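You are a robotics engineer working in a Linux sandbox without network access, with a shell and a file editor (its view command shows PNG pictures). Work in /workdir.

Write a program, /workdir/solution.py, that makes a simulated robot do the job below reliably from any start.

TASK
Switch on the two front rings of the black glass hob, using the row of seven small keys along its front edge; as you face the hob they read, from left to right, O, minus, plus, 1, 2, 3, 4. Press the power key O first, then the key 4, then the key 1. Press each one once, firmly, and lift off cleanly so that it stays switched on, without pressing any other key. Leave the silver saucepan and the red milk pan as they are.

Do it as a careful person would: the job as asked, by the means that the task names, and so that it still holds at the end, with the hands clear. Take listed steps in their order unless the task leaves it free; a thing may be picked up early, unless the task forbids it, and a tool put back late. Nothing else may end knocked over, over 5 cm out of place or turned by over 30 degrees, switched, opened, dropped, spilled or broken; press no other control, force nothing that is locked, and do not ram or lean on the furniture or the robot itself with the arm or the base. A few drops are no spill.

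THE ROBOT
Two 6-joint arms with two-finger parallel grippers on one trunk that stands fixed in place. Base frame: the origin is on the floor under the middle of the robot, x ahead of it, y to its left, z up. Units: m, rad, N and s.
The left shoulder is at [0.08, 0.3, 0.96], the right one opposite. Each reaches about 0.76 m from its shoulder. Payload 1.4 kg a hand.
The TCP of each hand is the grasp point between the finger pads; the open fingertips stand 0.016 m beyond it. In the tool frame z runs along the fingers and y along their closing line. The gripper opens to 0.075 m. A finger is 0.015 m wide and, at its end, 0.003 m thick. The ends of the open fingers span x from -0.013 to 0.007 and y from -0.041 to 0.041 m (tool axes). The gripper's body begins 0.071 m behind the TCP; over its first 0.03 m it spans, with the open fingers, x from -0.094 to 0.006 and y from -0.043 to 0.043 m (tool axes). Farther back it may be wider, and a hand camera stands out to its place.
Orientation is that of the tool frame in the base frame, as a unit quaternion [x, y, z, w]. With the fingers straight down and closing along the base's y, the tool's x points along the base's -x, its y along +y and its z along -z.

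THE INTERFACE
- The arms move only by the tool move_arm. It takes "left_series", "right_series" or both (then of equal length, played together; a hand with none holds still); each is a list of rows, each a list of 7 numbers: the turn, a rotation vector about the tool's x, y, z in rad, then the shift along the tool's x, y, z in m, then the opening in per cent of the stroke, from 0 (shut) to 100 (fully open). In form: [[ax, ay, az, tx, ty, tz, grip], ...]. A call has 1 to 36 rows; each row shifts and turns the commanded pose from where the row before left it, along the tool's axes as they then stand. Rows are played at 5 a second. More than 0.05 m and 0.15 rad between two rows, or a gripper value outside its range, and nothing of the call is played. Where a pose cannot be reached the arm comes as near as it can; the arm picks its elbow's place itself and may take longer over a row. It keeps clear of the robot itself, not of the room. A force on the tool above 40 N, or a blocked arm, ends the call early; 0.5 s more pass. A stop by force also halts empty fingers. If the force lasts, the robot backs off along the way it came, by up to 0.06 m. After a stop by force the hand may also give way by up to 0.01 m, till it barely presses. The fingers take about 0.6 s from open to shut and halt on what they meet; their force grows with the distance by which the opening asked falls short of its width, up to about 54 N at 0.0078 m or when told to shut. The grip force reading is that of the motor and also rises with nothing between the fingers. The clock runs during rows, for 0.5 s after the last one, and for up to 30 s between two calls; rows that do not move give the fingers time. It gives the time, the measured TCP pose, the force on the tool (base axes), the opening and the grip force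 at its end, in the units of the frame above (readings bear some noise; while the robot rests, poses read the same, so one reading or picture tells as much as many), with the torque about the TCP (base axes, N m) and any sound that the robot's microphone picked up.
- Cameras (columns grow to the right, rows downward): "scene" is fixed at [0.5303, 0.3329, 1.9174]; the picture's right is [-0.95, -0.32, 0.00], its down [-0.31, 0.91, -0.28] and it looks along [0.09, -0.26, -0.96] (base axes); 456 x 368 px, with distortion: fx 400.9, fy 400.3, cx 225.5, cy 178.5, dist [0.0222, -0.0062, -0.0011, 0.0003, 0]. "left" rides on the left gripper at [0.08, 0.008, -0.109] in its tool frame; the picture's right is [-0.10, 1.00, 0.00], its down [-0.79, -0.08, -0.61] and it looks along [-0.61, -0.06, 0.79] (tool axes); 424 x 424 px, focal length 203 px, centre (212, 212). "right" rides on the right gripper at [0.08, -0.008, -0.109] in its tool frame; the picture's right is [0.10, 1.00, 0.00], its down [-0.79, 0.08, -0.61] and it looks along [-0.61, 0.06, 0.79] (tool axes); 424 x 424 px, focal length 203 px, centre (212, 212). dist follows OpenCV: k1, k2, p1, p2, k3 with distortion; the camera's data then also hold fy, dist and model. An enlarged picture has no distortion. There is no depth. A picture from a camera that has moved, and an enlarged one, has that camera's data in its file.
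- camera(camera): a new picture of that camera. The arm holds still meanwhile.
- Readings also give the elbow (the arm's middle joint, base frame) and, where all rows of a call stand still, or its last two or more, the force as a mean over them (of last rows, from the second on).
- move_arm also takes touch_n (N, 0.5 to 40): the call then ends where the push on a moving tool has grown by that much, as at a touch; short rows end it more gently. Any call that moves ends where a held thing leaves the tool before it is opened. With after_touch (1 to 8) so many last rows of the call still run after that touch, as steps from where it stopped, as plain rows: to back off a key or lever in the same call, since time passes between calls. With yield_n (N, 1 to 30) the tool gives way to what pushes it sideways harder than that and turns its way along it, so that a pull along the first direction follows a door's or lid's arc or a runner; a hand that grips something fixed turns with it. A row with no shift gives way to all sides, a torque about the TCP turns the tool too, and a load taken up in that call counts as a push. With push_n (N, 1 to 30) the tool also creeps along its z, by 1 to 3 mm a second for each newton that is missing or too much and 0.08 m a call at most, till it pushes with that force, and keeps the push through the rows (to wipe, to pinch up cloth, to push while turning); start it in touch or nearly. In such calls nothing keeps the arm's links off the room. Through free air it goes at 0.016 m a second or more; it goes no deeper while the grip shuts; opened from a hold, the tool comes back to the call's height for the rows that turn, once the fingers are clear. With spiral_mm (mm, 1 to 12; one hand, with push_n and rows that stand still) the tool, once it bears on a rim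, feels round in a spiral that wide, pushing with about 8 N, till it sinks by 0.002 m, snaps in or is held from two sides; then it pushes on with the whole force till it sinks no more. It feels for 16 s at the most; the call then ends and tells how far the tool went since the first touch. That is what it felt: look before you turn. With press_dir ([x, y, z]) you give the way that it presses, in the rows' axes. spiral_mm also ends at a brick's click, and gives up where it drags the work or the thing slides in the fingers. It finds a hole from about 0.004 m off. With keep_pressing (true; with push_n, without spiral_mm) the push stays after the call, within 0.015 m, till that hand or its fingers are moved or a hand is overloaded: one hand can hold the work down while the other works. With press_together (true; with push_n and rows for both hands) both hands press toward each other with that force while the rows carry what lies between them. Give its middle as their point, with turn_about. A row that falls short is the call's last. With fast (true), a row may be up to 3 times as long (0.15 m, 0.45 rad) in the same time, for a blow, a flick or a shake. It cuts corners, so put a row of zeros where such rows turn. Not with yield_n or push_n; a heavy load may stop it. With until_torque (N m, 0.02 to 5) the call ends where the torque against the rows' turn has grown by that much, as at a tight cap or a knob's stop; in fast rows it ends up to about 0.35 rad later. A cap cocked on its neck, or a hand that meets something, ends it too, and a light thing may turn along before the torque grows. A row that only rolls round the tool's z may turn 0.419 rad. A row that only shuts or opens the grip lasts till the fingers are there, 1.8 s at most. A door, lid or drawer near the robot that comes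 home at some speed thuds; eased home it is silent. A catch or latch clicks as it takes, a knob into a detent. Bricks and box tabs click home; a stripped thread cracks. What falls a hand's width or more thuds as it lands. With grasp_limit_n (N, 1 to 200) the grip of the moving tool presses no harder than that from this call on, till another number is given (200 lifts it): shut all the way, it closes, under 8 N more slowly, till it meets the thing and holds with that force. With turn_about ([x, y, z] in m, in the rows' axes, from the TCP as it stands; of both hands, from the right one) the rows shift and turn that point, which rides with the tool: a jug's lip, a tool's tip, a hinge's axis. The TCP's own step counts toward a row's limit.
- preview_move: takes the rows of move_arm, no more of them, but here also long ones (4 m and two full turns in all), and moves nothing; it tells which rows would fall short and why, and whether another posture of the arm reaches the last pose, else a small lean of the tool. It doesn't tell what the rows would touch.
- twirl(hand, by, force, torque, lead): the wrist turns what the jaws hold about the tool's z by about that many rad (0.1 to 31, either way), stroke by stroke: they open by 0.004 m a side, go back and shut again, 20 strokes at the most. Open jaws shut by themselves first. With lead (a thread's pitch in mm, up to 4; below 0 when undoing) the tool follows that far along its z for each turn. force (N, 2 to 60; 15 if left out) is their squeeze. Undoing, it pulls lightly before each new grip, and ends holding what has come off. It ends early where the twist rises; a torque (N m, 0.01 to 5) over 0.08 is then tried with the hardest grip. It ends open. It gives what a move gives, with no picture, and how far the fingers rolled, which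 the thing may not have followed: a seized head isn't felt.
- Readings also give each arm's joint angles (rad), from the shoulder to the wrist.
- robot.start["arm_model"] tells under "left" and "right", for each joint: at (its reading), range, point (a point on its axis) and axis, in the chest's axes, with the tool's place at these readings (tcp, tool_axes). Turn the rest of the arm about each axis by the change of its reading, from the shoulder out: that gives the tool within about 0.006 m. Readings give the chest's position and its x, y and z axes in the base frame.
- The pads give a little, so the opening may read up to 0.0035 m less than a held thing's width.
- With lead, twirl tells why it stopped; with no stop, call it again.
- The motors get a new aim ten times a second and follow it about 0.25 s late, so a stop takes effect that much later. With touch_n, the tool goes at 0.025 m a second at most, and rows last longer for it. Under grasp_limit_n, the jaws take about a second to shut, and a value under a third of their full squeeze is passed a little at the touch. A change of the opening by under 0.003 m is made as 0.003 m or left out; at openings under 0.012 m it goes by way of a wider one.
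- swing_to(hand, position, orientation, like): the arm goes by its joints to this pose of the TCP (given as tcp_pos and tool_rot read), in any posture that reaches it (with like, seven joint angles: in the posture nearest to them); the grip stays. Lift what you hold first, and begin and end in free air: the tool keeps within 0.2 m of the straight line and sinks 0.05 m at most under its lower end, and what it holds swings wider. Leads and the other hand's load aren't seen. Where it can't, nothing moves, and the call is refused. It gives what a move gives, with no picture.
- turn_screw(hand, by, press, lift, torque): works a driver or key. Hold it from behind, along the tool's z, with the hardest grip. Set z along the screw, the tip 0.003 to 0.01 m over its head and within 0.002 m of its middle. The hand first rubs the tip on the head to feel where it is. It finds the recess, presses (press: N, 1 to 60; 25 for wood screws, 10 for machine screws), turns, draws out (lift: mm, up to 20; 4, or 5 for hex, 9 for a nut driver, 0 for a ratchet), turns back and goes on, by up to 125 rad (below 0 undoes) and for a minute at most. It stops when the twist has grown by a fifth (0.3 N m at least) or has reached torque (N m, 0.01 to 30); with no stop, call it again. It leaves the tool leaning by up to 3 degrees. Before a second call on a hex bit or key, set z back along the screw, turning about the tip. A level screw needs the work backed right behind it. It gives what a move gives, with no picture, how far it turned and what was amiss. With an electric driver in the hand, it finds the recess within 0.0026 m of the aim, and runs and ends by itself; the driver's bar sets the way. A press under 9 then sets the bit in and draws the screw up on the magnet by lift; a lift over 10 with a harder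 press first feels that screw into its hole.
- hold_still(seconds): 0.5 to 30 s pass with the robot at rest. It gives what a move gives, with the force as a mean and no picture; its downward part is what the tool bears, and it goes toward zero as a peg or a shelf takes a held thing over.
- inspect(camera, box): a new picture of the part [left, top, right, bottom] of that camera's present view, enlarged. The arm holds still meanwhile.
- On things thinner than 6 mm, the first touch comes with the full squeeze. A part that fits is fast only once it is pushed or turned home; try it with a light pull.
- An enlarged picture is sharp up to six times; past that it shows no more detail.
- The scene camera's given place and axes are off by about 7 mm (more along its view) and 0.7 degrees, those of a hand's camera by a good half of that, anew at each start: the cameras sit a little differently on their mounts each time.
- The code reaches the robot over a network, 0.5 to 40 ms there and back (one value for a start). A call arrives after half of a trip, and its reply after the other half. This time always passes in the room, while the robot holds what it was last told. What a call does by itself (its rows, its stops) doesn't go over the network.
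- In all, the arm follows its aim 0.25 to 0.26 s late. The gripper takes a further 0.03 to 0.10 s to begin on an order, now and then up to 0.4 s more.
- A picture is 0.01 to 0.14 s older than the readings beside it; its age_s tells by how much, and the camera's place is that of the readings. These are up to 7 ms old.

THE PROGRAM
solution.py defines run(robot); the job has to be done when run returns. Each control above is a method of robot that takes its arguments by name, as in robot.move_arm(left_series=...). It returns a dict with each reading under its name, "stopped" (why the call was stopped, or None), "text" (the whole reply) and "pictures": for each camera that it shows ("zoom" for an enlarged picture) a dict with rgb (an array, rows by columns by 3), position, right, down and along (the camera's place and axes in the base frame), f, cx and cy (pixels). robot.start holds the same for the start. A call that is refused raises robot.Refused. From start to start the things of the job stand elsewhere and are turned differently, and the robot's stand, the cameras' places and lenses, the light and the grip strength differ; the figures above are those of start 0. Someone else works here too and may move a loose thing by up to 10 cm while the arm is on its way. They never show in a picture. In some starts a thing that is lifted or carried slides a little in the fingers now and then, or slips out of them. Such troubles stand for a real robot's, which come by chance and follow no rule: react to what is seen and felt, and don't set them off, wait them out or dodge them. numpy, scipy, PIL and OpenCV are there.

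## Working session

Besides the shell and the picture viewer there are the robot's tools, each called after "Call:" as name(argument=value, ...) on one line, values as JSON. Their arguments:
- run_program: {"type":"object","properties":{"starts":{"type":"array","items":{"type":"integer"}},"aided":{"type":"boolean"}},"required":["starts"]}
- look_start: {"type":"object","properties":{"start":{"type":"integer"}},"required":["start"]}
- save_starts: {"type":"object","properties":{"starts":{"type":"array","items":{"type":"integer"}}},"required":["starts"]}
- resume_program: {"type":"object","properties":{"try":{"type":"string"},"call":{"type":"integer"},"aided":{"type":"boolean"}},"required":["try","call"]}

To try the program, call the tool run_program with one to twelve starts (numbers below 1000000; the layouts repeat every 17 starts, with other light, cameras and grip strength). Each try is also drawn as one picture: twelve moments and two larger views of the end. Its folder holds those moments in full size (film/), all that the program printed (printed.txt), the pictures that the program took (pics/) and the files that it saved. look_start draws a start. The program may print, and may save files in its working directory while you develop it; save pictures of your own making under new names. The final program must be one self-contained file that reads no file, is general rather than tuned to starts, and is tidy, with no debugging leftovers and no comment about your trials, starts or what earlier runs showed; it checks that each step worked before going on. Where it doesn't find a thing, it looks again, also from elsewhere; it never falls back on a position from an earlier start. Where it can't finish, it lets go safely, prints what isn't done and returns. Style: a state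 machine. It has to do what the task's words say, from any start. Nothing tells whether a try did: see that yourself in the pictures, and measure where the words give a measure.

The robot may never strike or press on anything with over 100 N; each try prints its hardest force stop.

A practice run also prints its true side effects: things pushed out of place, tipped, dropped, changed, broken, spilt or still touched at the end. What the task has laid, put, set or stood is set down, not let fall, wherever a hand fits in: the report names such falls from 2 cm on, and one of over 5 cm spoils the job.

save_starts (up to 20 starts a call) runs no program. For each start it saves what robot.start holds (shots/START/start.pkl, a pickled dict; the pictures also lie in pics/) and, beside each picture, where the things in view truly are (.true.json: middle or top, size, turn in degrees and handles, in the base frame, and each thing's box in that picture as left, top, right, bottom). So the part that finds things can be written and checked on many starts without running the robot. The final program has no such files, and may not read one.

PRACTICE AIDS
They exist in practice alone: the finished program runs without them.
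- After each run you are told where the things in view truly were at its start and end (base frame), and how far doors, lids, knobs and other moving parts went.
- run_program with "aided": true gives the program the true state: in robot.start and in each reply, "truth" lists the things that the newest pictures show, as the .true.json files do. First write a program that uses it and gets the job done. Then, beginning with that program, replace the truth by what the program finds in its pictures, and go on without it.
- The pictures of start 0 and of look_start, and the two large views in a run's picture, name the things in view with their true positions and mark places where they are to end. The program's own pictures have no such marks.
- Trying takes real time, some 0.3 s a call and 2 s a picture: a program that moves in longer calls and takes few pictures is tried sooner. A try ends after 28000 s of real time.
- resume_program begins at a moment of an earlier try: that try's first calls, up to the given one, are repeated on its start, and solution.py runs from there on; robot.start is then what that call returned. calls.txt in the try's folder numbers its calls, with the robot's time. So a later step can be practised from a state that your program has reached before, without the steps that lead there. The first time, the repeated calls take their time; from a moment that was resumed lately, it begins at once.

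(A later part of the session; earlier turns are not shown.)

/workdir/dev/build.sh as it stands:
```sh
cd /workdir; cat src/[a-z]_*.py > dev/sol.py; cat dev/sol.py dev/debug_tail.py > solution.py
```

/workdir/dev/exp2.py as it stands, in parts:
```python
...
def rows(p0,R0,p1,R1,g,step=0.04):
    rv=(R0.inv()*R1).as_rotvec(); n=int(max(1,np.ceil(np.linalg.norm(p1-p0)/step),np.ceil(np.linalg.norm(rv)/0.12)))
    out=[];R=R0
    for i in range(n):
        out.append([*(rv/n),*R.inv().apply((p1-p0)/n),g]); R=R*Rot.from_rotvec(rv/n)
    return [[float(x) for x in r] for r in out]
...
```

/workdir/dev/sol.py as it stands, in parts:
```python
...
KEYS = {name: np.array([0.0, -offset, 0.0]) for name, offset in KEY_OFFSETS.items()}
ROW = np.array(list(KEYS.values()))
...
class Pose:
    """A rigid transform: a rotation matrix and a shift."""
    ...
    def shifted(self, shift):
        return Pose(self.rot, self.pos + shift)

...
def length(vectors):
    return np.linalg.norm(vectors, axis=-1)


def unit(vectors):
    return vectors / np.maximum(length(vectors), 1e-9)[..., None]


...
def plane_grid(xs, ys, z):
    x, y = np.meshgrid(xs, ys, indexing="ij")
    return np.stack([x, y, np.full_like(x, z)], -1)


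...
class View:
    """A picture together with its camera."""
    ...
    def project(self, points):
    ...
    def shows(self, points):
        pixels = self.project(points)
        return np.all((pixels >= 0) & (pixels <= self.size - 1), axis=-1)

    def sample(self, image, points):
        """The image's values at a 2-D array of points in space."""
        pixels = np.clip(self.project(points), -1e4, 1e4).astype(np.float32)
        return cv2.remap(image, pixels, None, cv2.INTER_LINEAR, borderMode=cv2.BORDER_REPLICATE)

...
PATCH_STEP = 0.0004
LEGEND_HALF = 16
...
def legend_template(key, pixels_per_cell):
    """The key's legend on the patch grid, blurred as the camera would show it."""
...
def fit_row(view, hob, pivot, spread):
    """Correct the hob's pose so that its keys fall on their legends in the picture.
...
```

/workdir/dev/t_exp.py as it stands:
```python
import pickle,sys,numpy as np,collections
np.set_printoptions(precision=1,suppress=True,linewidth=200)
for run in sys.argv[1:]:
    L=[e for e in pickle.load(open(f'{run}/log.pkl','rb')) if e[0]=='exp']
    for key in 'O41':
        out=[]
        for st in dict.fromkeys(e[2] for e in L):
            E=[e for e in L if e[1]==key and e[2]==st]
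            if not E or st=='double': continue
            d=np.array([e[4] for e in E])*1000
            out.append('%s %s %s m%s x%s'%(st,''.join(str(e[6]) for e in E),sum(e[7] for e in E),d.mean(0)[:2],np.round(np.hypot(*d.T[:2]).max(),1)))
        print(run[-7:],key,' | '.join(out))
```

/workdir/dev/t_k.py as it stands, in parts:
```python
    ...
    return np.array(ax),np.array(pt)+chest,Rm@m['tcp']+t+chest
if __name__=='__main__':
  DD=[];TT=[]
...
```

Call:
run_program(starts=[4,8,9,10], aided=true)

```text
start 4: the program ran to its end; ended at 1195 s after 462 calls; force stops 0; side effects: none; picture: runs/012_start4/film.png
truly, at the start (base frame, m): hob power key middle [0.604, 0.308, 0.911], slid to -0.0 (shut 0.0, open 0.002); hob four zone key middle [0.604, 0.048, 0.911], slid to -0.0 (shut 0.0, open 0.002); hob one zone key middle [0.604, 0.168, 0.911], slid to -0.0 (shut 0.0, open 0.002); hob two zone key middle [0.604, 0.128, 0.911], slid to -0.0 (shut 0.0, open 0.002); hob three zone key middle [0.604, 0.088, 0.911], slid to -0.0 (shut 0.0, open 0.002); hob plus key middle [0.604, 0.228, 0.911], slid to -0.0 (shut 0.0, open 0.002); hob minus key middle [0.604, 0.268, 0.911], slid to -0.0 (shut 0.0, open 0.002); milk pan middle [0.862, 0.041, 0.962], turned 3.0 degrees; saucepan middle [0.851, 0.26, 0.97], turned -13.0 degrees; oven function knob middle [0.548, 0.326, 0.8], turned to -0.0 degrees (shut 0.0, open 180.0); oven temperature knob middle [0.548, 0.028, 0.8], turned to -0.0 degrees (shut 0.0, open 260.0); fridge door middle [0.577, -0.615, 1.065], turned to 0.0 degrees (shut 0.0, open 100.0); oven door middle [0.567, 0.178, 0.509], turned to -0.0 degrees (shut 0.0, open 86.0)
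truly, at the end (base frame, m): hob power key middle [0.604, 0.308, 0.911], slid to -0.0 (shut 0.0, open 0.002); hob four zone key middle [0.604, 0.048, 0.911], slid to -0.0 (shut 0.0, open 0.002); hob one zone key middle [0.604, 0.168, 0.911], slid to -0.0 (shut 0.0, open 0.002); hob two zone key middle [0.604, 0.128, 0.911], slid to -0.0 (shut 0.0, open 0.002); hob three zone key middle [0.604, 0.088, 0.911], slid to -0.0 (shut 0.0, open 0.002); hob plus key middle [0.604, 0.228, 0.911], slid to -0.0 (shut 0.0, open 0.002); hob minus key middle [0.604, 0.268, 0.911], slid to -0.0 (shut 0.0, open 0.002); milk pan middle [0.862, 0.041, 0.962], turned 3.0 degrees; saucepan middle [0.851, 0.26, 0.97], turned -13.0 degrees; oven function knob middle [0.548, 0.326, 0.8], turned to -0.0 degrees (shut 0.0, open 180.0); fridge door middle [0.577, -0.615, 1.065], turned to 0.0 degrees (shut 0.0, open 100.0)
truly, parts that move: hob power key slides from 0 (shut) to 2 (open) mm: -0 at the start, -0 to 1.3 on the way, -0 at the end; hob four zone key slides from 0 (shut) to 2 (open) mm: -0 at the start, -0 to 1.3 on the way, -0 at the end; hob one zone key slides from 0 (shut) to 2 (open) mm: -0 at the start, -0 to 1.2 on the way, -0 at the end; hob two zone key slides from 0 (shut) to 2 (open) mm: -0 at the start, -0 to -0 on the way, -0 at the end; hob three zone key slides from 0 (shut) to 2 (open) mm: -0 at the start, -0 to -0 on the way, -0 at the end; hob plus key slides from 0 (shut) to 2 (open) mm: -0 at the start, -0 to -0 on the way, -0 at the end; hob minus key slides from 0 (shut) to 2 (open) mm: -0 at the start, -0 to -0 on the way, -0 at the end; oven function knob turns from 0 (shut) to 180 (open) degrees: -0 at the start, -0 to -0 on the way, -0 at the end
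key O clicked
key 4 clicked
ring 4 is not seen to glow yet
key 1 clicked
ring 1 is not seen to glow yet
NOT DONE: pressed, but not seen to glow: ring 1, 4

start 8: the program ran to its end; ended at 1153 s after 458 calls; force stops 0; side effects: none; picture: runs/012_start8/film.png
truly, at the start (base frame, m): hob power key middle [0.554, 0.258, 0.911], slid to -0.0 (shut 0.0, open 0.002); hob four zone key middle [0.554, -0.002, 0.911], slid to -0.0 (shut 0.0, open 0.002); hob one zone key middle [0.554, 0.118, 0.911], slid to -0.0 (shut 0.0, open 0.002); hob two zone key middle [0.554, 0.078, 0.911], slid to -0.0 (shut 0.0, open 0.002); hob three zone key middle [0.554, 0.038, 0.911], slid to -0.0 (shut 0.0, open 0.002); hob plus key middle [0.554, 0.178, 0.911], slid to -0.0 (shut 0.0, open 0.002); hob minus key middle [0.554, 0.218, 0.911], slid to -0.0 (shut 0.0, open 0.002); milk pan middle [0.794, -0.083, 0.962], turned 8.0 degrees; saucepan middle [0.798, 0.256, 0.97], turned 0.0 degrees; oven function knob middle [0.498, 0.276, 0.8], turned to -0.0 degrees (shut 0.0, open 180.0); oven temperature knob middle [0.498, -0.022, 0.8], turned to -0.0 degrees (shut 0.0, open 260.0); oven manual middle [0.735, 0.515, 0.915], turned 42.0 degrees; fridge door middle [0.527, -0.665, 1.065], turned to 0.0 degrees (shut 0.0, open 100.0); oven door middle [0.517, 0.128, 0.509], turned to -0.0 degrees (shut 0.0, open 86.0)
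truly, at the end (base frame, m): hob power key middle [0.554, 0.258, 0.911], slid to -0.0 (shut 0.0, open 0.002); hob four zone key middle [0.554, -0.002, 0.911], slid to -0.0 (shut 0.0, open 0.002); hob one zone key middle [0.554, 0.118, 0.911], slid to -0.0 (shut 0.0, open 0.002); hob two zone key middle [0.554, 0.078, 0.911], slid to -0.0 (shut 0.0, open 0.002); hob three zone key middle [0.554, 0.038, 0.911], slid to -0.0 (shut 0.0, open 0.002); hob plus key middle [0.554, 0.178, 0.911], slid to -0.0 (shut 0.0, open 0.002); hob minus key middle [0.554, 0.218, 0.911], slid to -0.0 (shut 0.0, open 0.002); milk pan middle [0.794, -0.083, 0.962], turned 8.0 degrees; saucepan middle [0.798, 0.256, 0.97], turned 0.0 degrees; oven function knob middle [0.498, 0.276, 0.8], turned to -0.0 degrees (shut 0.0, open 180.0); oven temperature knob middle [0.498, -0.022, 0.8], turned to -0.0 degrees (shut 0.0, open 260.0); fridge door middle [0.527, -0.665, 1.065], turned to 0.0 degrees (shut 0.0, open 100.0)
truly, parts that move: hob power key slides from 0 (shut) to 2 (open) mm: -0 at the start, -0 to 1.4 on the way, -0 at the end; hob four zone key slides from 0 (shut) to 2 (open) mm: -0 at the start, -0 to 1.2 on the way, -0 at the end; hob one zone key slides from 0 (shut) to 2 (open) mm: -0 at the start, -0 to 1.3 on the way, -0 at the end; hob two zone key slides from 0 (shut) to 2 (open) mm: -0 at the start, -0 to -0 on the way, -0 at the end; hob three zone key slides from 0 (shut) to 2 (open) mm: -0 at the start, -0 to -0 on the way, -0 at the end; hob plus key slides from 0 (shut) to 2 (open) mm: -0 at the start, -0 to -0 on the way, -0 at the end; hob minus key slides from 0 (shut) to 2 (open) mm: -0 at the start, -0 to -0 on the way, -0 at the end; oven function knob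 turns from 0 (shut) to 180 (open) degrees: -0 at the start, -0 to -0 on the way, -0 at the end
key O clicked
close_in: the hand camera does not make out key 4
key 4 clicked
ring 4 is not seen to glow yet
key 1 clicked
ring 1 is not seen to glow yet
NOT DONE: pressed, but not seen to glow: ring 1, 4

start 9: the program ran to its end; ended at 1135 s after 452 calls; force stops 0; side effects: none; picture: runs/012_start9/film.png
truly, at the start (base frame, m): hob power key middle [0.554, 0.208, 0.911], slid to -0.0 (shut 0.0, open 0.002); hob four zone key middle [0.554, -0.052, 0.911], slid to -0.0 (shut 0.0, open 0.002); hob one zone key middle [0.554, 0.068, 0.911], slid to -0.0 (shut 0.0, open 0.002); hob two zone key middle [0.554, 0.028, 0.911], slid to -0.0 (shut 0.0, open 0.002); hob three zone key middle [0.554, -0.012, 0.911], slid to -0.0 (shut 0.0, open 0.002); hob plus key middle [0.554, 0.128, 0.911], slid to -0.0 (shut 0.0, open 0.002); hob minus key middle [0.554, 0.168, 0.911], slid to -0.0 (shut 0.0, open 0.002); milk pan middle [0.717, -0.106, 0.962], turned -157.0 degrees; saucepan middle [0.785, 0.15, 0.97], turned 2.0 degrees; oven function knob middle [0.498, 0.226, 0.8], turned to -0.0 degrees (shut 0.0, open 180.0); oven temperature knob middle [0.498, -0.073, 0.8], turned to -0.0 degrees (shut 0.0, open 260.0); white tub middle [0.325, 0.585, 0.92], turned 0.0 degrees; lid middle [0.325, 0.585, 0.935], turned 0.0 degrees; oven manual middle [0.735, 0.465, 0.915], turned 42.0 degrees; pan cupboard door middle [0.253, 0.49, 0.508], turned to 0.0 degrees (shut 0.0, open 100.0)
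truly, at the end (base frame, m): hob power key middle [0.554, 0.208, 0.911], slid to -0.0 (shut 0.0, open 0.002); hob four zone key middle [0.554, -0.052, 0.911], slid to -0.0 (shut 0.0, open 0.002); hob one zone key middle [0.554, 0.068, 0.911], slid to -0.0 (shut 0.0, open 0.002); hob two zone key middle [0.554, 0.028, 0.911], slid to -0.0 (shut 0.0, open 0.002); hob three zone key middle [0.554, -0.012, 0.911], slid to -0.0 (shut 0.0, open 0.002); hob plus key middle [0.554, 0.128, 0.911], slid to -0.0 (shut 0.0, open 0.002); hob minus key middle [0.554, 0.168, 0.911], slid to -0.0 (shut 0.0, open 0.002); milk pan middle [0.717, -0.106, 0.962], turned -157.0 degrees; saucepan middle [0.785, 0.15, 0.97], turned 2.0 degrees; lid middle [0.325, 0.585, 0.935], turned 0.0 degrees; white tub middle [0.325, 0.585, 0.92], turned 0.0 degrees; oven function knob middle [0.498, 0.226, 0.8], turned to -0.0 degrees (shut 0.0, open 180.0); oven temperature knob middle [0.498, -0.073, 0.8], turned to -0.0 degrees (shut 0.0, open 260.0)
truly, parts that move: hob power key slides from 0 (shut) to 2 (open) mm: -0 at the start, -0 to 1.3 on the way, -0 at the end; hob four zone key slides from 0 (shut) to 2 (open) mm: -0 at the start, -0 to 1.3 on the way, -0 at the end; hob one zone key slides from 0 (shut) to 2 (open) mm: -0 at the start, -0 to 1.3 on the way, -0 at the end; hob two zone key slides from 0 (shut) to 2 (open) mm: -0 at the start, -0 to -0 on the way, -0 at the end; hob three zone key slides from 0 (shut) to 2 (open) mm: -0 at the start, -0 to -0 on the way, -0 at the end; hob plus key slides from 0 (shut) to 2 (open) mm: -0 at the start, -0 to -0 on the way, -0 at the end; hob minus key slides from 0 (shut) to 2 (open) mm: -0 at the start, -0 to -0 on the way, -0 at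 the end; oven function knob turns from 0 (shut) to 180 (open) degrees: -0 at the start, -0 to -0 on the way, -0 at the end
key O clicked
key 4 clicked
ring 4 glows
key 1 clicked
ring 1 glows
NOT DONE: pressed, but not seen to glow: ring 4

start 10: the program ran to its end; ended at 1060 s after 439 calls; force stops 0; side effects: none; picture: runs/012_start10/film.png
truly, at the start (base frame, m): hob power key middle [0.504, 0.258, 0.911], slid to -0.0 (shut 0.0, open 0.002); hob four zone key middle [0.504, -0.002, 0.911], slid to -0.0 (shut 0.0, open 0.002); hob one zone key middle [0.504, 0.118, 0.911], slid to -0.0 (shut 0.0, open 0.002); hob two zone key middle [0.504, 0.078, 0.911], slid to -0.0 (shut 0.0, open 0.002); hob three zone key middle [0.504, 0.038, 0.911], slid to -0.0 (shut 0.0, open 0.002); hob plus key middle [0.504, 0.178, 0.911], slid to -0.0 (shut 0.0, open 0.002); hob minus key middle [0.504, 0.218, 0.911], slid to -0.0 (shut 0.0, open 0.002); milk pan middle [0.714, 0.009, 0.962], turned 25.0 degrees; saucepan middle [0.748, 0.256, 0.97], turned 0.0 degrees; oven function knob middle [0.448, 0.276, 0.8], turned to -0.0 degrees (shut 0.0, open 180.0); oven temperature knob middle [0.448, -0.022, 0.8], turned to -0.0 degrees (shut 0.0, open 260.0); fridge door middle [0.477, -0.665, 1.065], turned to 0.0 degrees (shut 0.0, open 100.0); oven manual middle [0.685, 0.515, 0.915], turned 42.0 degrees; oven door middle [0.467, 0.128, 0.509], turned to -0.0 degrees (shut 0.0, open 86.0)
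truly, at the end (base frame, m): hob power key middle [0.504, 0.258, 0.911], slid to -0.0 (shut 0.0, open 0.002); hob four zone key middle [0.504, -0.002, 0.911], slid to -0.0 (shut 0.0, open 0.002); hob one zone key middle [0.504, 0.118, 0.911], slid to -0.0 (shut 0.0, open 0.002); hob two zone key middle [0.504, 0.078, 0.911], slid to -0.0 (shut 0.0, open 0.002); hob three zone key middle [0.504, 0.038, 0.911], slid to -0.0 (shut 0.0, open 0.002); hob plus key middle [0.504, 0.178, 0.911], slid to -0.0 (shut 0.0, open 0.002); hob minus key middle [0.504, 0.218, 0.911], slid to -0.0 (shut 0.0, open 0.002); milk pan middle [0.714, 0.009, 0.962], turned 25.0 degrees; saucepan middle [0.748, 0.256, 0.97], turned 0.0 degrees; oven function knob middle [0.448, 0.276, 0.8], turned to -0.0 degrees (shut 0.0, open 180.0); oven temperature knob middle [0.448, -0.022, 0.8], turned to -0.0 degrees (shut 0.0, open 260.0); fridge door middle [0.477, -0.665, 1.065], turned to 0.0 degrees (shut 0.0, open 100.0)
truly, parts that move: hob power key slides from 0 (shut) to 2 (open) mm: -0 at the start, -0 to 1.4 on the way, -0 at the end; hob four zone key slides from 0 (shut) to 2 (open) mm: -0 at the start, -0 to 1.4 on the way, -0 at the end; hob one zone key slides from 0 (shut) to 2 (open) mm: -0 at the start, -0 to 1.4 on the way, -0 at the end; hob two zone key slides from 0 (shut) to 2 (open) mm: -0 at the start, -0 to -0 on the way, -0 at the end; hob three zone key slides from 0 (shut) to 2 (open) mm: -0 at the start, -0 to -0 on the way, -0 at the end; hob plus key slides from 0 (shut) to 2 (open) mm: -0 at the start, -0 to -0 on the way, -0 at the end; hob minus key slides from 0 (shut) to 2 (open) mm: -0 at the start, -0 to -0 on the way, -0 at the end; oven function knob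 turns from 0 (shut) to 180 (open) degrees: -0 at the start, -0 to -0 on the way, -0 at the end
key O clicked
key 4 clicked
ring 4 is not seen to glow yet
key 1 clicked
ring 1 is not seen to glow yet
NOT DONE: pressed, but not seen to glow: ring 1, 4
```

```bash
cd /workdir && python3 dev/t_exp.py runs/012_start{4,8,9,10}; grep -h DOUBLE runs/012_*/dbg.txt;  grep -h '!!' runs/012_*/dbg.txt | cut -d' ' -f6- | sort | uniq -c; grep -h PLAN runs/012_*/dbg.txt | cut -c1-50
```

```text
_start4 O ramp 1111111111 0 m[-0.7 -0.8] x3.0 | 0.002 1111111111 0 m[-0.5 -0.9] x2.5 | 0.003 1111111111 0 m[-0.5 -0.8] x3.6
_start4 4 ramp 1111111111 0 m[-0.2 -1.3] x3.0 | 0.002 1111111111 0 m[ 0.  -0.6] x3.9 | 0.003 1111111111 0 m[-0.1 -0.5] x2.3
_start4 1 ramp 1111111111 0 m[-1.2 -1. ] x5.1 | 0.002 1111111111 0 m[-0.1 -1.7] x3.2 | 0.003 1111111111 0 m[-0.6 -1.5] x3.0
_start8 O ramp 1111111111 0 m[ 0.6 -1. ] x2.2 | 0.002 1111111111 0 m[ 0.4 -1.1] x2.2 | 0.003 1111111111 0 m[ 0.8 -1.2] x2.8
_start8 4 ramp 1111111111 0 m[0.2 0.5] x2.2 | 0.002 1111111111 0 m[0.8 0.1] x1.8 | 0.003 1111111111 0 m[ 0.5 -0.5] x2.0
_start8 1 ramp 1111111111 0 m[ 1.2 -0.5] x2.5 | 0.002 1111111111 0 m[ 0.9 -1.2] x3.2 | 0.003 1111111111 0 m[ 0.8 -0.8] x2.6
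_start9 O ramp 2111111111 0 m[ 0.2 -1.4] x3.0 | 0.002 1111111111 0 m[-0.1 -1.2] x2.4 | 0.003 1111111111 0 m[ 0.4 -1.4] x2.6
_start9 4 ramp 1111111111 0 m[1.2 0.6] x2.5 | 0.002 1111111111 0 m[1.3 0.4] x2.4 | 0.003 1111111111 0 m[1.6 0.7] x2.9
_start9 1 ramp 1111111111 0 m[-0.2 -0.2] x1.8 | 0.002 1111111111 0 m[-0.5 -0.7] x3.0 | 0.003 1111111111 0 m[ 0.  -0.7] x1.8
start10 O ramp 1111111111 0 m[ 0.5 -1.2] x3.0 | 0.002 1111111111 0 m[ 0.1 -0.9] x2.8 | 0.003 1111111111 0 m[ 0.1 -1. ] x2.2
start10 4 ramp 2111111111 0 m[-0.4 -1.1] x1.9 | 0.002 1111111111 0 m[ 0.2 -1.5] x3.9 | 0.003 1111111111 0 m[-0.1 -1.5] x2.9
start10 1 ramp 1111111111 0 m[ 1.  -0.8] x3.1 | 0.002 1111111111 0 m[ 0.2 -0.4] x2.1 | 0.003 1111111111 0 m[ 0.9 -0.7] x2.8
DOUBLE 27 ['heard: click, click'] click, click
DOUBLE 31 ['heard: click, click'] click, click
DOUBLE 27 ['heard: click, click'] click, click
DOUBLE 33 ['heard: click, click'] click, click
DOUBLE 37 ['heard: click, click'] click, click
DOUBLE 35 ['heard: click, click'] click, click
DOUBLE 29 ['heard: click, click'] click, click
DOUBLE 35 ['heard: click, click'] click, click
DOUBLE 31 ['heard: click'] click
DOUBLE 29 ['heard: click, click'] click, click
DOUBLE 33 ['heard: click, click'] click, click
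DOUBLE 33 ['heard: click, click'] click, click
    359 move_arm heard: click
     13 move_arm heard: click, click
PLAN O left (-1 28 15) room 2.5 score 5.7 away [-8
PLAN 4 left (-1 35 -30) room 2.5 score 5.7 away [-
PLAN 1 left (-1 28 -0) room 2.5 score 5.8 away [-8
PLAN O left (-1 35 30) room 2.5 score 5.7 away [-8
PLAN 4 left (-1 42 -45) room 2.5 score 5.6 away [-
PLAN 1 left (-1 35 -30) room 2.5 score 5.7 away [-
PLAN O left (1 28 15) room 2.5 score 5.7 away [-8.
PLAN 4 left (1 42 -45) room 2.5 score 5.6 away [-8
PLAN 4 left (-29 42 -60) room 2.5 score 5.6 away [
PLAN 1 left (1 35 -0) room 2.5 score 5.7 away [-8.
PLAN O left (-0 28 15) room 2.5 score 5.7 away [-8
PLAN 4 right (30 35 -30) room 2.5 score 5.6 away [
PLAN 1 left (-0 35 -30) room 2.5 score 5.7 away [-
```

```bash
cd /workdir && python3 - <<'E'
import pickle,numpy as np
np.set_printoptions(precision=1,suppress=True,linewidth=200)
for s in (4,8,9,10):
    L=[e for e in pickle.load(open(f'runs/012_start{s}/log.pkl','rb')) if e[0]=='exp']
    for key in 'O41':
        E=[e for e in L if e[1]==key]
        z=np.array([e[3][2] for e in E[1:]])*1000
        print(s,key,'first miss',E[0][3]*1000,'end',E[0][4]*1000,E[0][6],'others z %.1f..%.1f'%(z.min(),z.max()))
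E
grep -B7 -A2 -m1 "click, click" runs/012_start9/dbg.txt | cut -c1-140;  grep -B7 -A2 -m2 "click, click" runs/012_start10/dbg.txt | tail -10| cut -c1-140
```

```text
4 O first miss [ -3.4   1.3 -15.2] end [-0.3 -0.7 -6. ] 1 others z -24.5..-17.7
4 4 first miss [ -1.7   1.  -13.1] end [ 0.5 -0.7 -4.1] 1 others z -24.1..-16.4
4 1 first miss [-0.7 -1.2 -4. ] end [-4.7  1.7 -3.3] 1 others z -22.7..-15.8
8 O first miss [ -1.4  -1.9 -14.7] end [ 0.3  0.8 -3.3] 1 others z -20.4..-16.2
8 4 first miss [  0.2   1.8 -12.8] end [ 0.7  0.4 -4.9] 1 others z -23.7..-16.0
8 1 first miss [  1.3  -0.6 -13.5] end [ 1.9 -1.3 -3.3] 1 others z -22.7..-16.5
9 O first miss [ -1.1   1.2 -12.6] end [-0.1 -0.1 -3.8] 2 others z -21.5..-15.4
9 4 first miss [  0.7   0.9 -11.9] end [ 2.4  0.2 -2.9] 1 others z -22.3..-13.5
9 1 first miss [  0.9  -0.7 -11.6] end [-0.4 -0.3 -4.6] 1 others z -22.0..-16.8
10 O first miss [  1.2   0.2 -13.9] end [ 0.8 -0.6 -5.2] 1 others z -18.8..-13.9
10 4 first miss [  1.5   0.4 -12.3] end [-1.  -0.1 -4.2] 2 others z -22.0..-16.2
10 1 first miss [  0.5  -0.2 -12.9] end [ 1.9 -1.6 -3.6] 1 others z -20.8..-14.4
   fit 18 f643 O:0.93 +:0.92 -:0.91 rot [-0.  -0.9  0.9]
   sight O key [556.8 206.7 917.4] key-tip [ 32.1   1.6 -30.9]
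   rim 19 milk pan [ 231.5 -284. ] 0.72
   rim 19 saucepan [155.  -60.5] 0.78
   mv 20 l tip [557.6 205.5 929.4] lag [-0.4 -1.8  2.9] rot [ 0.1 -0.6  0.1] F [-4.8  0.9 -1.4]
   fit 21 f574 O:0.93 -:0.90 +:0.90 rot [-0.1 -0.8  1.1]
   sight O key [556.4 206.8 916.8] key-tip [ -1.1   1.2 -12.6]
   !! 22 move_arm heard: click, click
   mv 22 l tip [556.4 206.6 913. ] lag [17.2 -3.1 35.9] rot [-0.9 -6.7  0. ] F [-1.   0.7  8.5]
   mv 23 l tip [557.2 205.9 932.5] lag [-0.6 -1.4  1. ] rot [-0.  -0.1 -0.2] F [-11.8   3.4  -3.6]
   mv 136 l tip [502.7 256.7 936.9] lag [-3.3  8.8 -3.7] rot [-0.3 -0.2  0. ] F [-3.8  0.8 -0.8]
   !! 137 move_arm heard: click
   mv 137 l tip [504.1 257.1 914.9] lag [14.5  7.6 22.8] rot [-0.3 -5.8  0.3] F [-1.7 -0.5  7.5]
   mv 138 l tip [502.5 256.8 931.9] lag [ -3.2   8.8 -13.7] rot [-0.   0.7  0.1] F [ 4.3 -0.9 -1.5]
   mv 139 l tip [484.1 257.3 951.7] lag [ 2.5  8.  -7.2] rot [ 0.  -0.   0.1] F [ 4.9 -1.1  1.7]
   mv 140 l tip [495.4 256.8 933.7] lag [-5.8  7.5 -4.6] rot [-0.   0.1  0.2] F [-3.3  0.2 -1.8]
   !! 141 move_arm heard: click, click
DOUBLE 27 ['heard: click, click'] click, click
   mv 142 l tip [501.2 258.5 933.7] lag [ 0.1  9.2 -9.6] rot [-0.1  0.2  0.1] F [ 0.6 -0.5 -2.5]
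   mv 143 l tip [480.9 257.6 948.2] lag [ 2.7  8.8 -6.6] rot [-0.4 -0.1 -0. ] F [ 6.  -0.2 -0.4]
```

```bash
cd /workdir && cat dev/common.py | head -30; cat > dev/t_fit.py <<'E'
import sys,glob,pickle; sys.path.insert(0,'dev')
import numpy as np, cv2
import sol; from sol import *
from multiprocessing import Pool
def load():
    D=[]
    for f in sorted(glob.glob('runs/009_*/log.pkl')+glob.glob('runs/010_*/log.pkl')+glob.glob('runs/012_*/log.pkl')):
        for e in pickle.load(open(f,'rb')):
            if e[0]=='fit' and e[4][2]<1.4: D.append((f.split('/')[1],)+e[1:])
    return D
def view_of(e):
    run,n,rgb,rot,pos,focal,centre,hrot,hpos,pivot,spread=e
    return View(dict(rgb=rgb,right=rot[:,0],down=rot[:,1],along=rot[:,2],position=pos,f=focal[0],cx=centre[0]+.5,cy=centre[1]+.5)),Pose(hrot,hpos),pivot,spread
def one(e):
    cv2.setNumThreads(1)
    v,h,p,s=view_of(e); r=sol.fit_row(v,h,p,s)
    # a deliberately wrong prior: row shifted 12 cm back onto the glass / pans
    w=sol.fit_row(v,h.shifted((0.075,0,0)),p,s)
    # a prior off by one key
    o=sol.fit_row(v,h.shifted((0,0.02,0)),p,(0.06,)*3+(0.012,)*3)
    return {m.key:m.score for m in r.marks}, r.hob(ROW), {m.key:m.score for m in w.marks}, o.hob(ROW), w.hob(ROW)
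if __name__=='__main__':
    D=load()
    with Pool(8) as P: R=P.map(one,D)
    pickle.dump(R,open(f'/tmp/fit_{sys.argv[1]}.pkl','wb'))
    top=lambda d,k:(sorted(d.values(),reverse=True)+[0]*7)[k]
    print(len(R))
    for k in range(3): print('true',k,np.round(np.percentile([top(r[0],k) for r in R],[0,2,10,25,50]),2),'false',np.round(np.percentile([top(r[2],k) for r in R if abs(r[4][3]-r[1][3]).max()>0.02],[50,90,98,100]),2))
    print('shifted prior disagrees',sum(abs(r[3]-r[1])[[list(KEYS).index(k) for k in r[0]]].max()>0.01 for r in R if r[0]))
E
nproc; sh dev/build.sh; time python3 dev/t_fit.py old
```

```text
import pickle,cv2,numpy as np,json
np.set_printoptions(precision=4,suppress=True,linewidth=170)
def proj(p,X):
    d=np.asarray(X)-np.array(p['position']); z=d@np.array(p['along'])
    x=(d@np.array(p['right']))/z;y=(d@np.array(p['down']))/z
    if 'dist' in p:
        k1,k2,p1,p2,k3=p['dist'];r=x*x+y*y;g=1+r*(k1+r*(k2+r*k3))
        x,y=x*g+2*p1*x*y+p2*(r+2*x*x),y*g+p1*(r+2*y*y)+2*p2*x*y
    return np.stack([p['cx']+p['f']*x,p['cy']+p.get('fy',p['f'])*y],-1)
def rect(p,O,xr,yr,z,s):
    X,Y=np.meshgrid(np.arange(xr[1],xr[0],-s),np.arange(yr[1],yr[0],-s),indexing='ij')
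    uv=proj(p,np.stack([X+O[0],Y+O[1],X*0+z],-1)).astype(np.float32)
    return cv2.remap(p['rgb'][:,:,::-1].copy(),uv[...,0],uv[...,1],cv2.INTER_CUBIC)
2
222
true 0 [0.69 0.75 0.82 0.85 0.9 ] false [0.   0.66 0.76 0.86]
true 1 [0.64 0.68 0.76 0.8  0.86] false [0.   0.   0.6  0.71]
true 2 [0.   0.   0.67 0.75 0.81] false [0. 0. 0. 0.]
shifted prior disagrees 1
real	0m42.077s
user	1m10.525s
sys	0m11.872s
```

```bash
cd /workdir && cat > dev/t_fit2.py <<'E'
import sys; sys.path.insert(0,'dev')
from t_fit import *
# score variants at the known places, and the best false score nearby
D=load(); R=pickle.load(open('/tmp/fit_old.pkl','rb'))
H=LEGEND_HALF
cells=np.stack(np.mgrid[-H:H+1,-H:H+1],-1); rr=length(cells)
def variant(patch,template,hat,mask,floor,plane):
    if hat:
        k=cv2.getStructuringElement(cv2.MORPH_ELLIPSE,(hat,hat))
        patch=cv2.morphologyEx(patch,cv2.MORPH_TOPHAT,k); template=cv2.morphologyEx(template,cv2.MORPH_TOPHAT,k)
    w=(np.clip((mask-rr)/3,0,1) if mask else np.ones_like(rr)).astype(np.float32); w/=w.sum()
    t=template-(w*template).sum()
    f=lambda im,k:cv2.filter2D(im,-1,k.astype(np.float32))[H:-H,H:-H]
    var=f(patch**2,w)-f(patch,w)**2
    if plane:
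        for a in (0,1):
            b=cells[...,a]/np.sqrt((w*cells[...,a]**2).sum()); t=t-b*(w*b*t).sum(); var=var-f(patch,w*b)**2
    t=t/np.sqrt((w*t*t).sum())
    return f(patch,w*t)/np.sqrt(np.maximum(var,0)+floor)
V={'old':(0,0,150,0),'mask':(0,17,150,0),'mask+plane':(0,17,150,1),'hat13':(13,0,150,0),'hat13mask':(13,17,150,0),'hat13mask60':(13,17,60,0),'hat17mask60':(17,17,60,0),'mask+plane60':(0,17,60,1),'mask15+plane60':(0,15.5,60,1)}
T={v:[] for v in V};F={v:[] for v in V}; W={v:[] for v in V}
for e,r in list(zip(D,R))[::2]:
    v,h,p,s=view_of(e); rows=r[1]
    y=unit(rows[0]-rows[-1]); x=unit(h.rot[:,0]-y*(y@h.rot[:,0])); hob=Pose(np.column_stack([x,y,np.cross(x,y)]),rows[0])
    for key in r[0]:
        nb=v.project(hob(KEYS[key]+PATCH_STEP*np.array([[0,0,0],[1,0,0],[0,1,0]]))); t=legend_template(key,(nb[1:]-nb[0]).T)
        g=hob(KEYS[key]+plane_grid(np.arange(-141,142)*PATCH_STEP,np.arange(-131,132)*PATCH_STEP,0.0)); patch=v.sample(v.white,g)
        ok=cv2.erode(v.shows(g).astype(np.uint8),np.ones(t.shape,np.uint8))[H:-H,H:-H]
        for n,a in V.items():
            sc=variant(patch,t,*a)*ok
            T[n].append(sc[121:130,111:120].max()); W[n].append(max(sc[119:132,:30].max(),sc[119:132,-30:].max())); sc[113:138,103:128]=0; sc[113:138,:30]=0; sc[113:138,-30:]=0; F[n].append(sc.max())
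for n in V: print('%-15s'%n,'true',np.round(np.percentile(T[n],[2,10,25,50]),2),'other key',np.round(np.percentile(W[n],[50,90,99]),2),'clutter',np.round(np.percentile(F[n],[50,90,99]),2),'beaten',np.mean(np.array(T[n])<np.array(F[n])+0.05).round(3))
E
time python3 dev/t_fit2.py
```

```text
old             true [0.6  0.69 0.78 0.85] other key [0.69 0.78 0.87] clutter [0.49 0.63 0.73] beaten 0.025
mask            true [0.58 0.74 0.82 0.88] other key [0.69 0.79 0.85] clutter [0.51 0.7  0.78] beaten 0.028
mask+plane      true [0.6  0.78 0.86 0.89] other key [0.68 0.79 0.85] clutter [0.55 0.65 0.76] beaten 0.025
hat13           true [0.31 0.66 0.78 0.86] other key [0.62 0.74 0.8 ] clutter [0.47 0.63 0.74] beaten 0.079
hat13mask       true [0.35 0.68 0.81 0.88] other key [0.62 0.73 0.79] clutter [0.46 0.65 0.77] beaten 0.069
hat13mask60     true [0.43 0.73 0.85 0.9 ] other key [0.64 0.75 0.79] clutter [0.5  0.68 0.79] beaten 0.056
hat17mask60     true [0.52 0.77 0.86 0.91] other key [0.69 0.78 0.83] clutter [0.53 0.72 0.82] beaten 0.046
mask+plane60    true [0.65 0.81 0.88 0.91] other key [0.7  0.81 0.86] clutter [0.58 0.68 0.78] beaten 0.018
mask15+plane60  true [0.64 0.82 0.88 0.92] other key [0.68 0.79 0.85] clutter [0.59 0.71 0.79] beaten 0.018
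real	1m12.889s
user	1m12.393s
sys	0m0.648s
```

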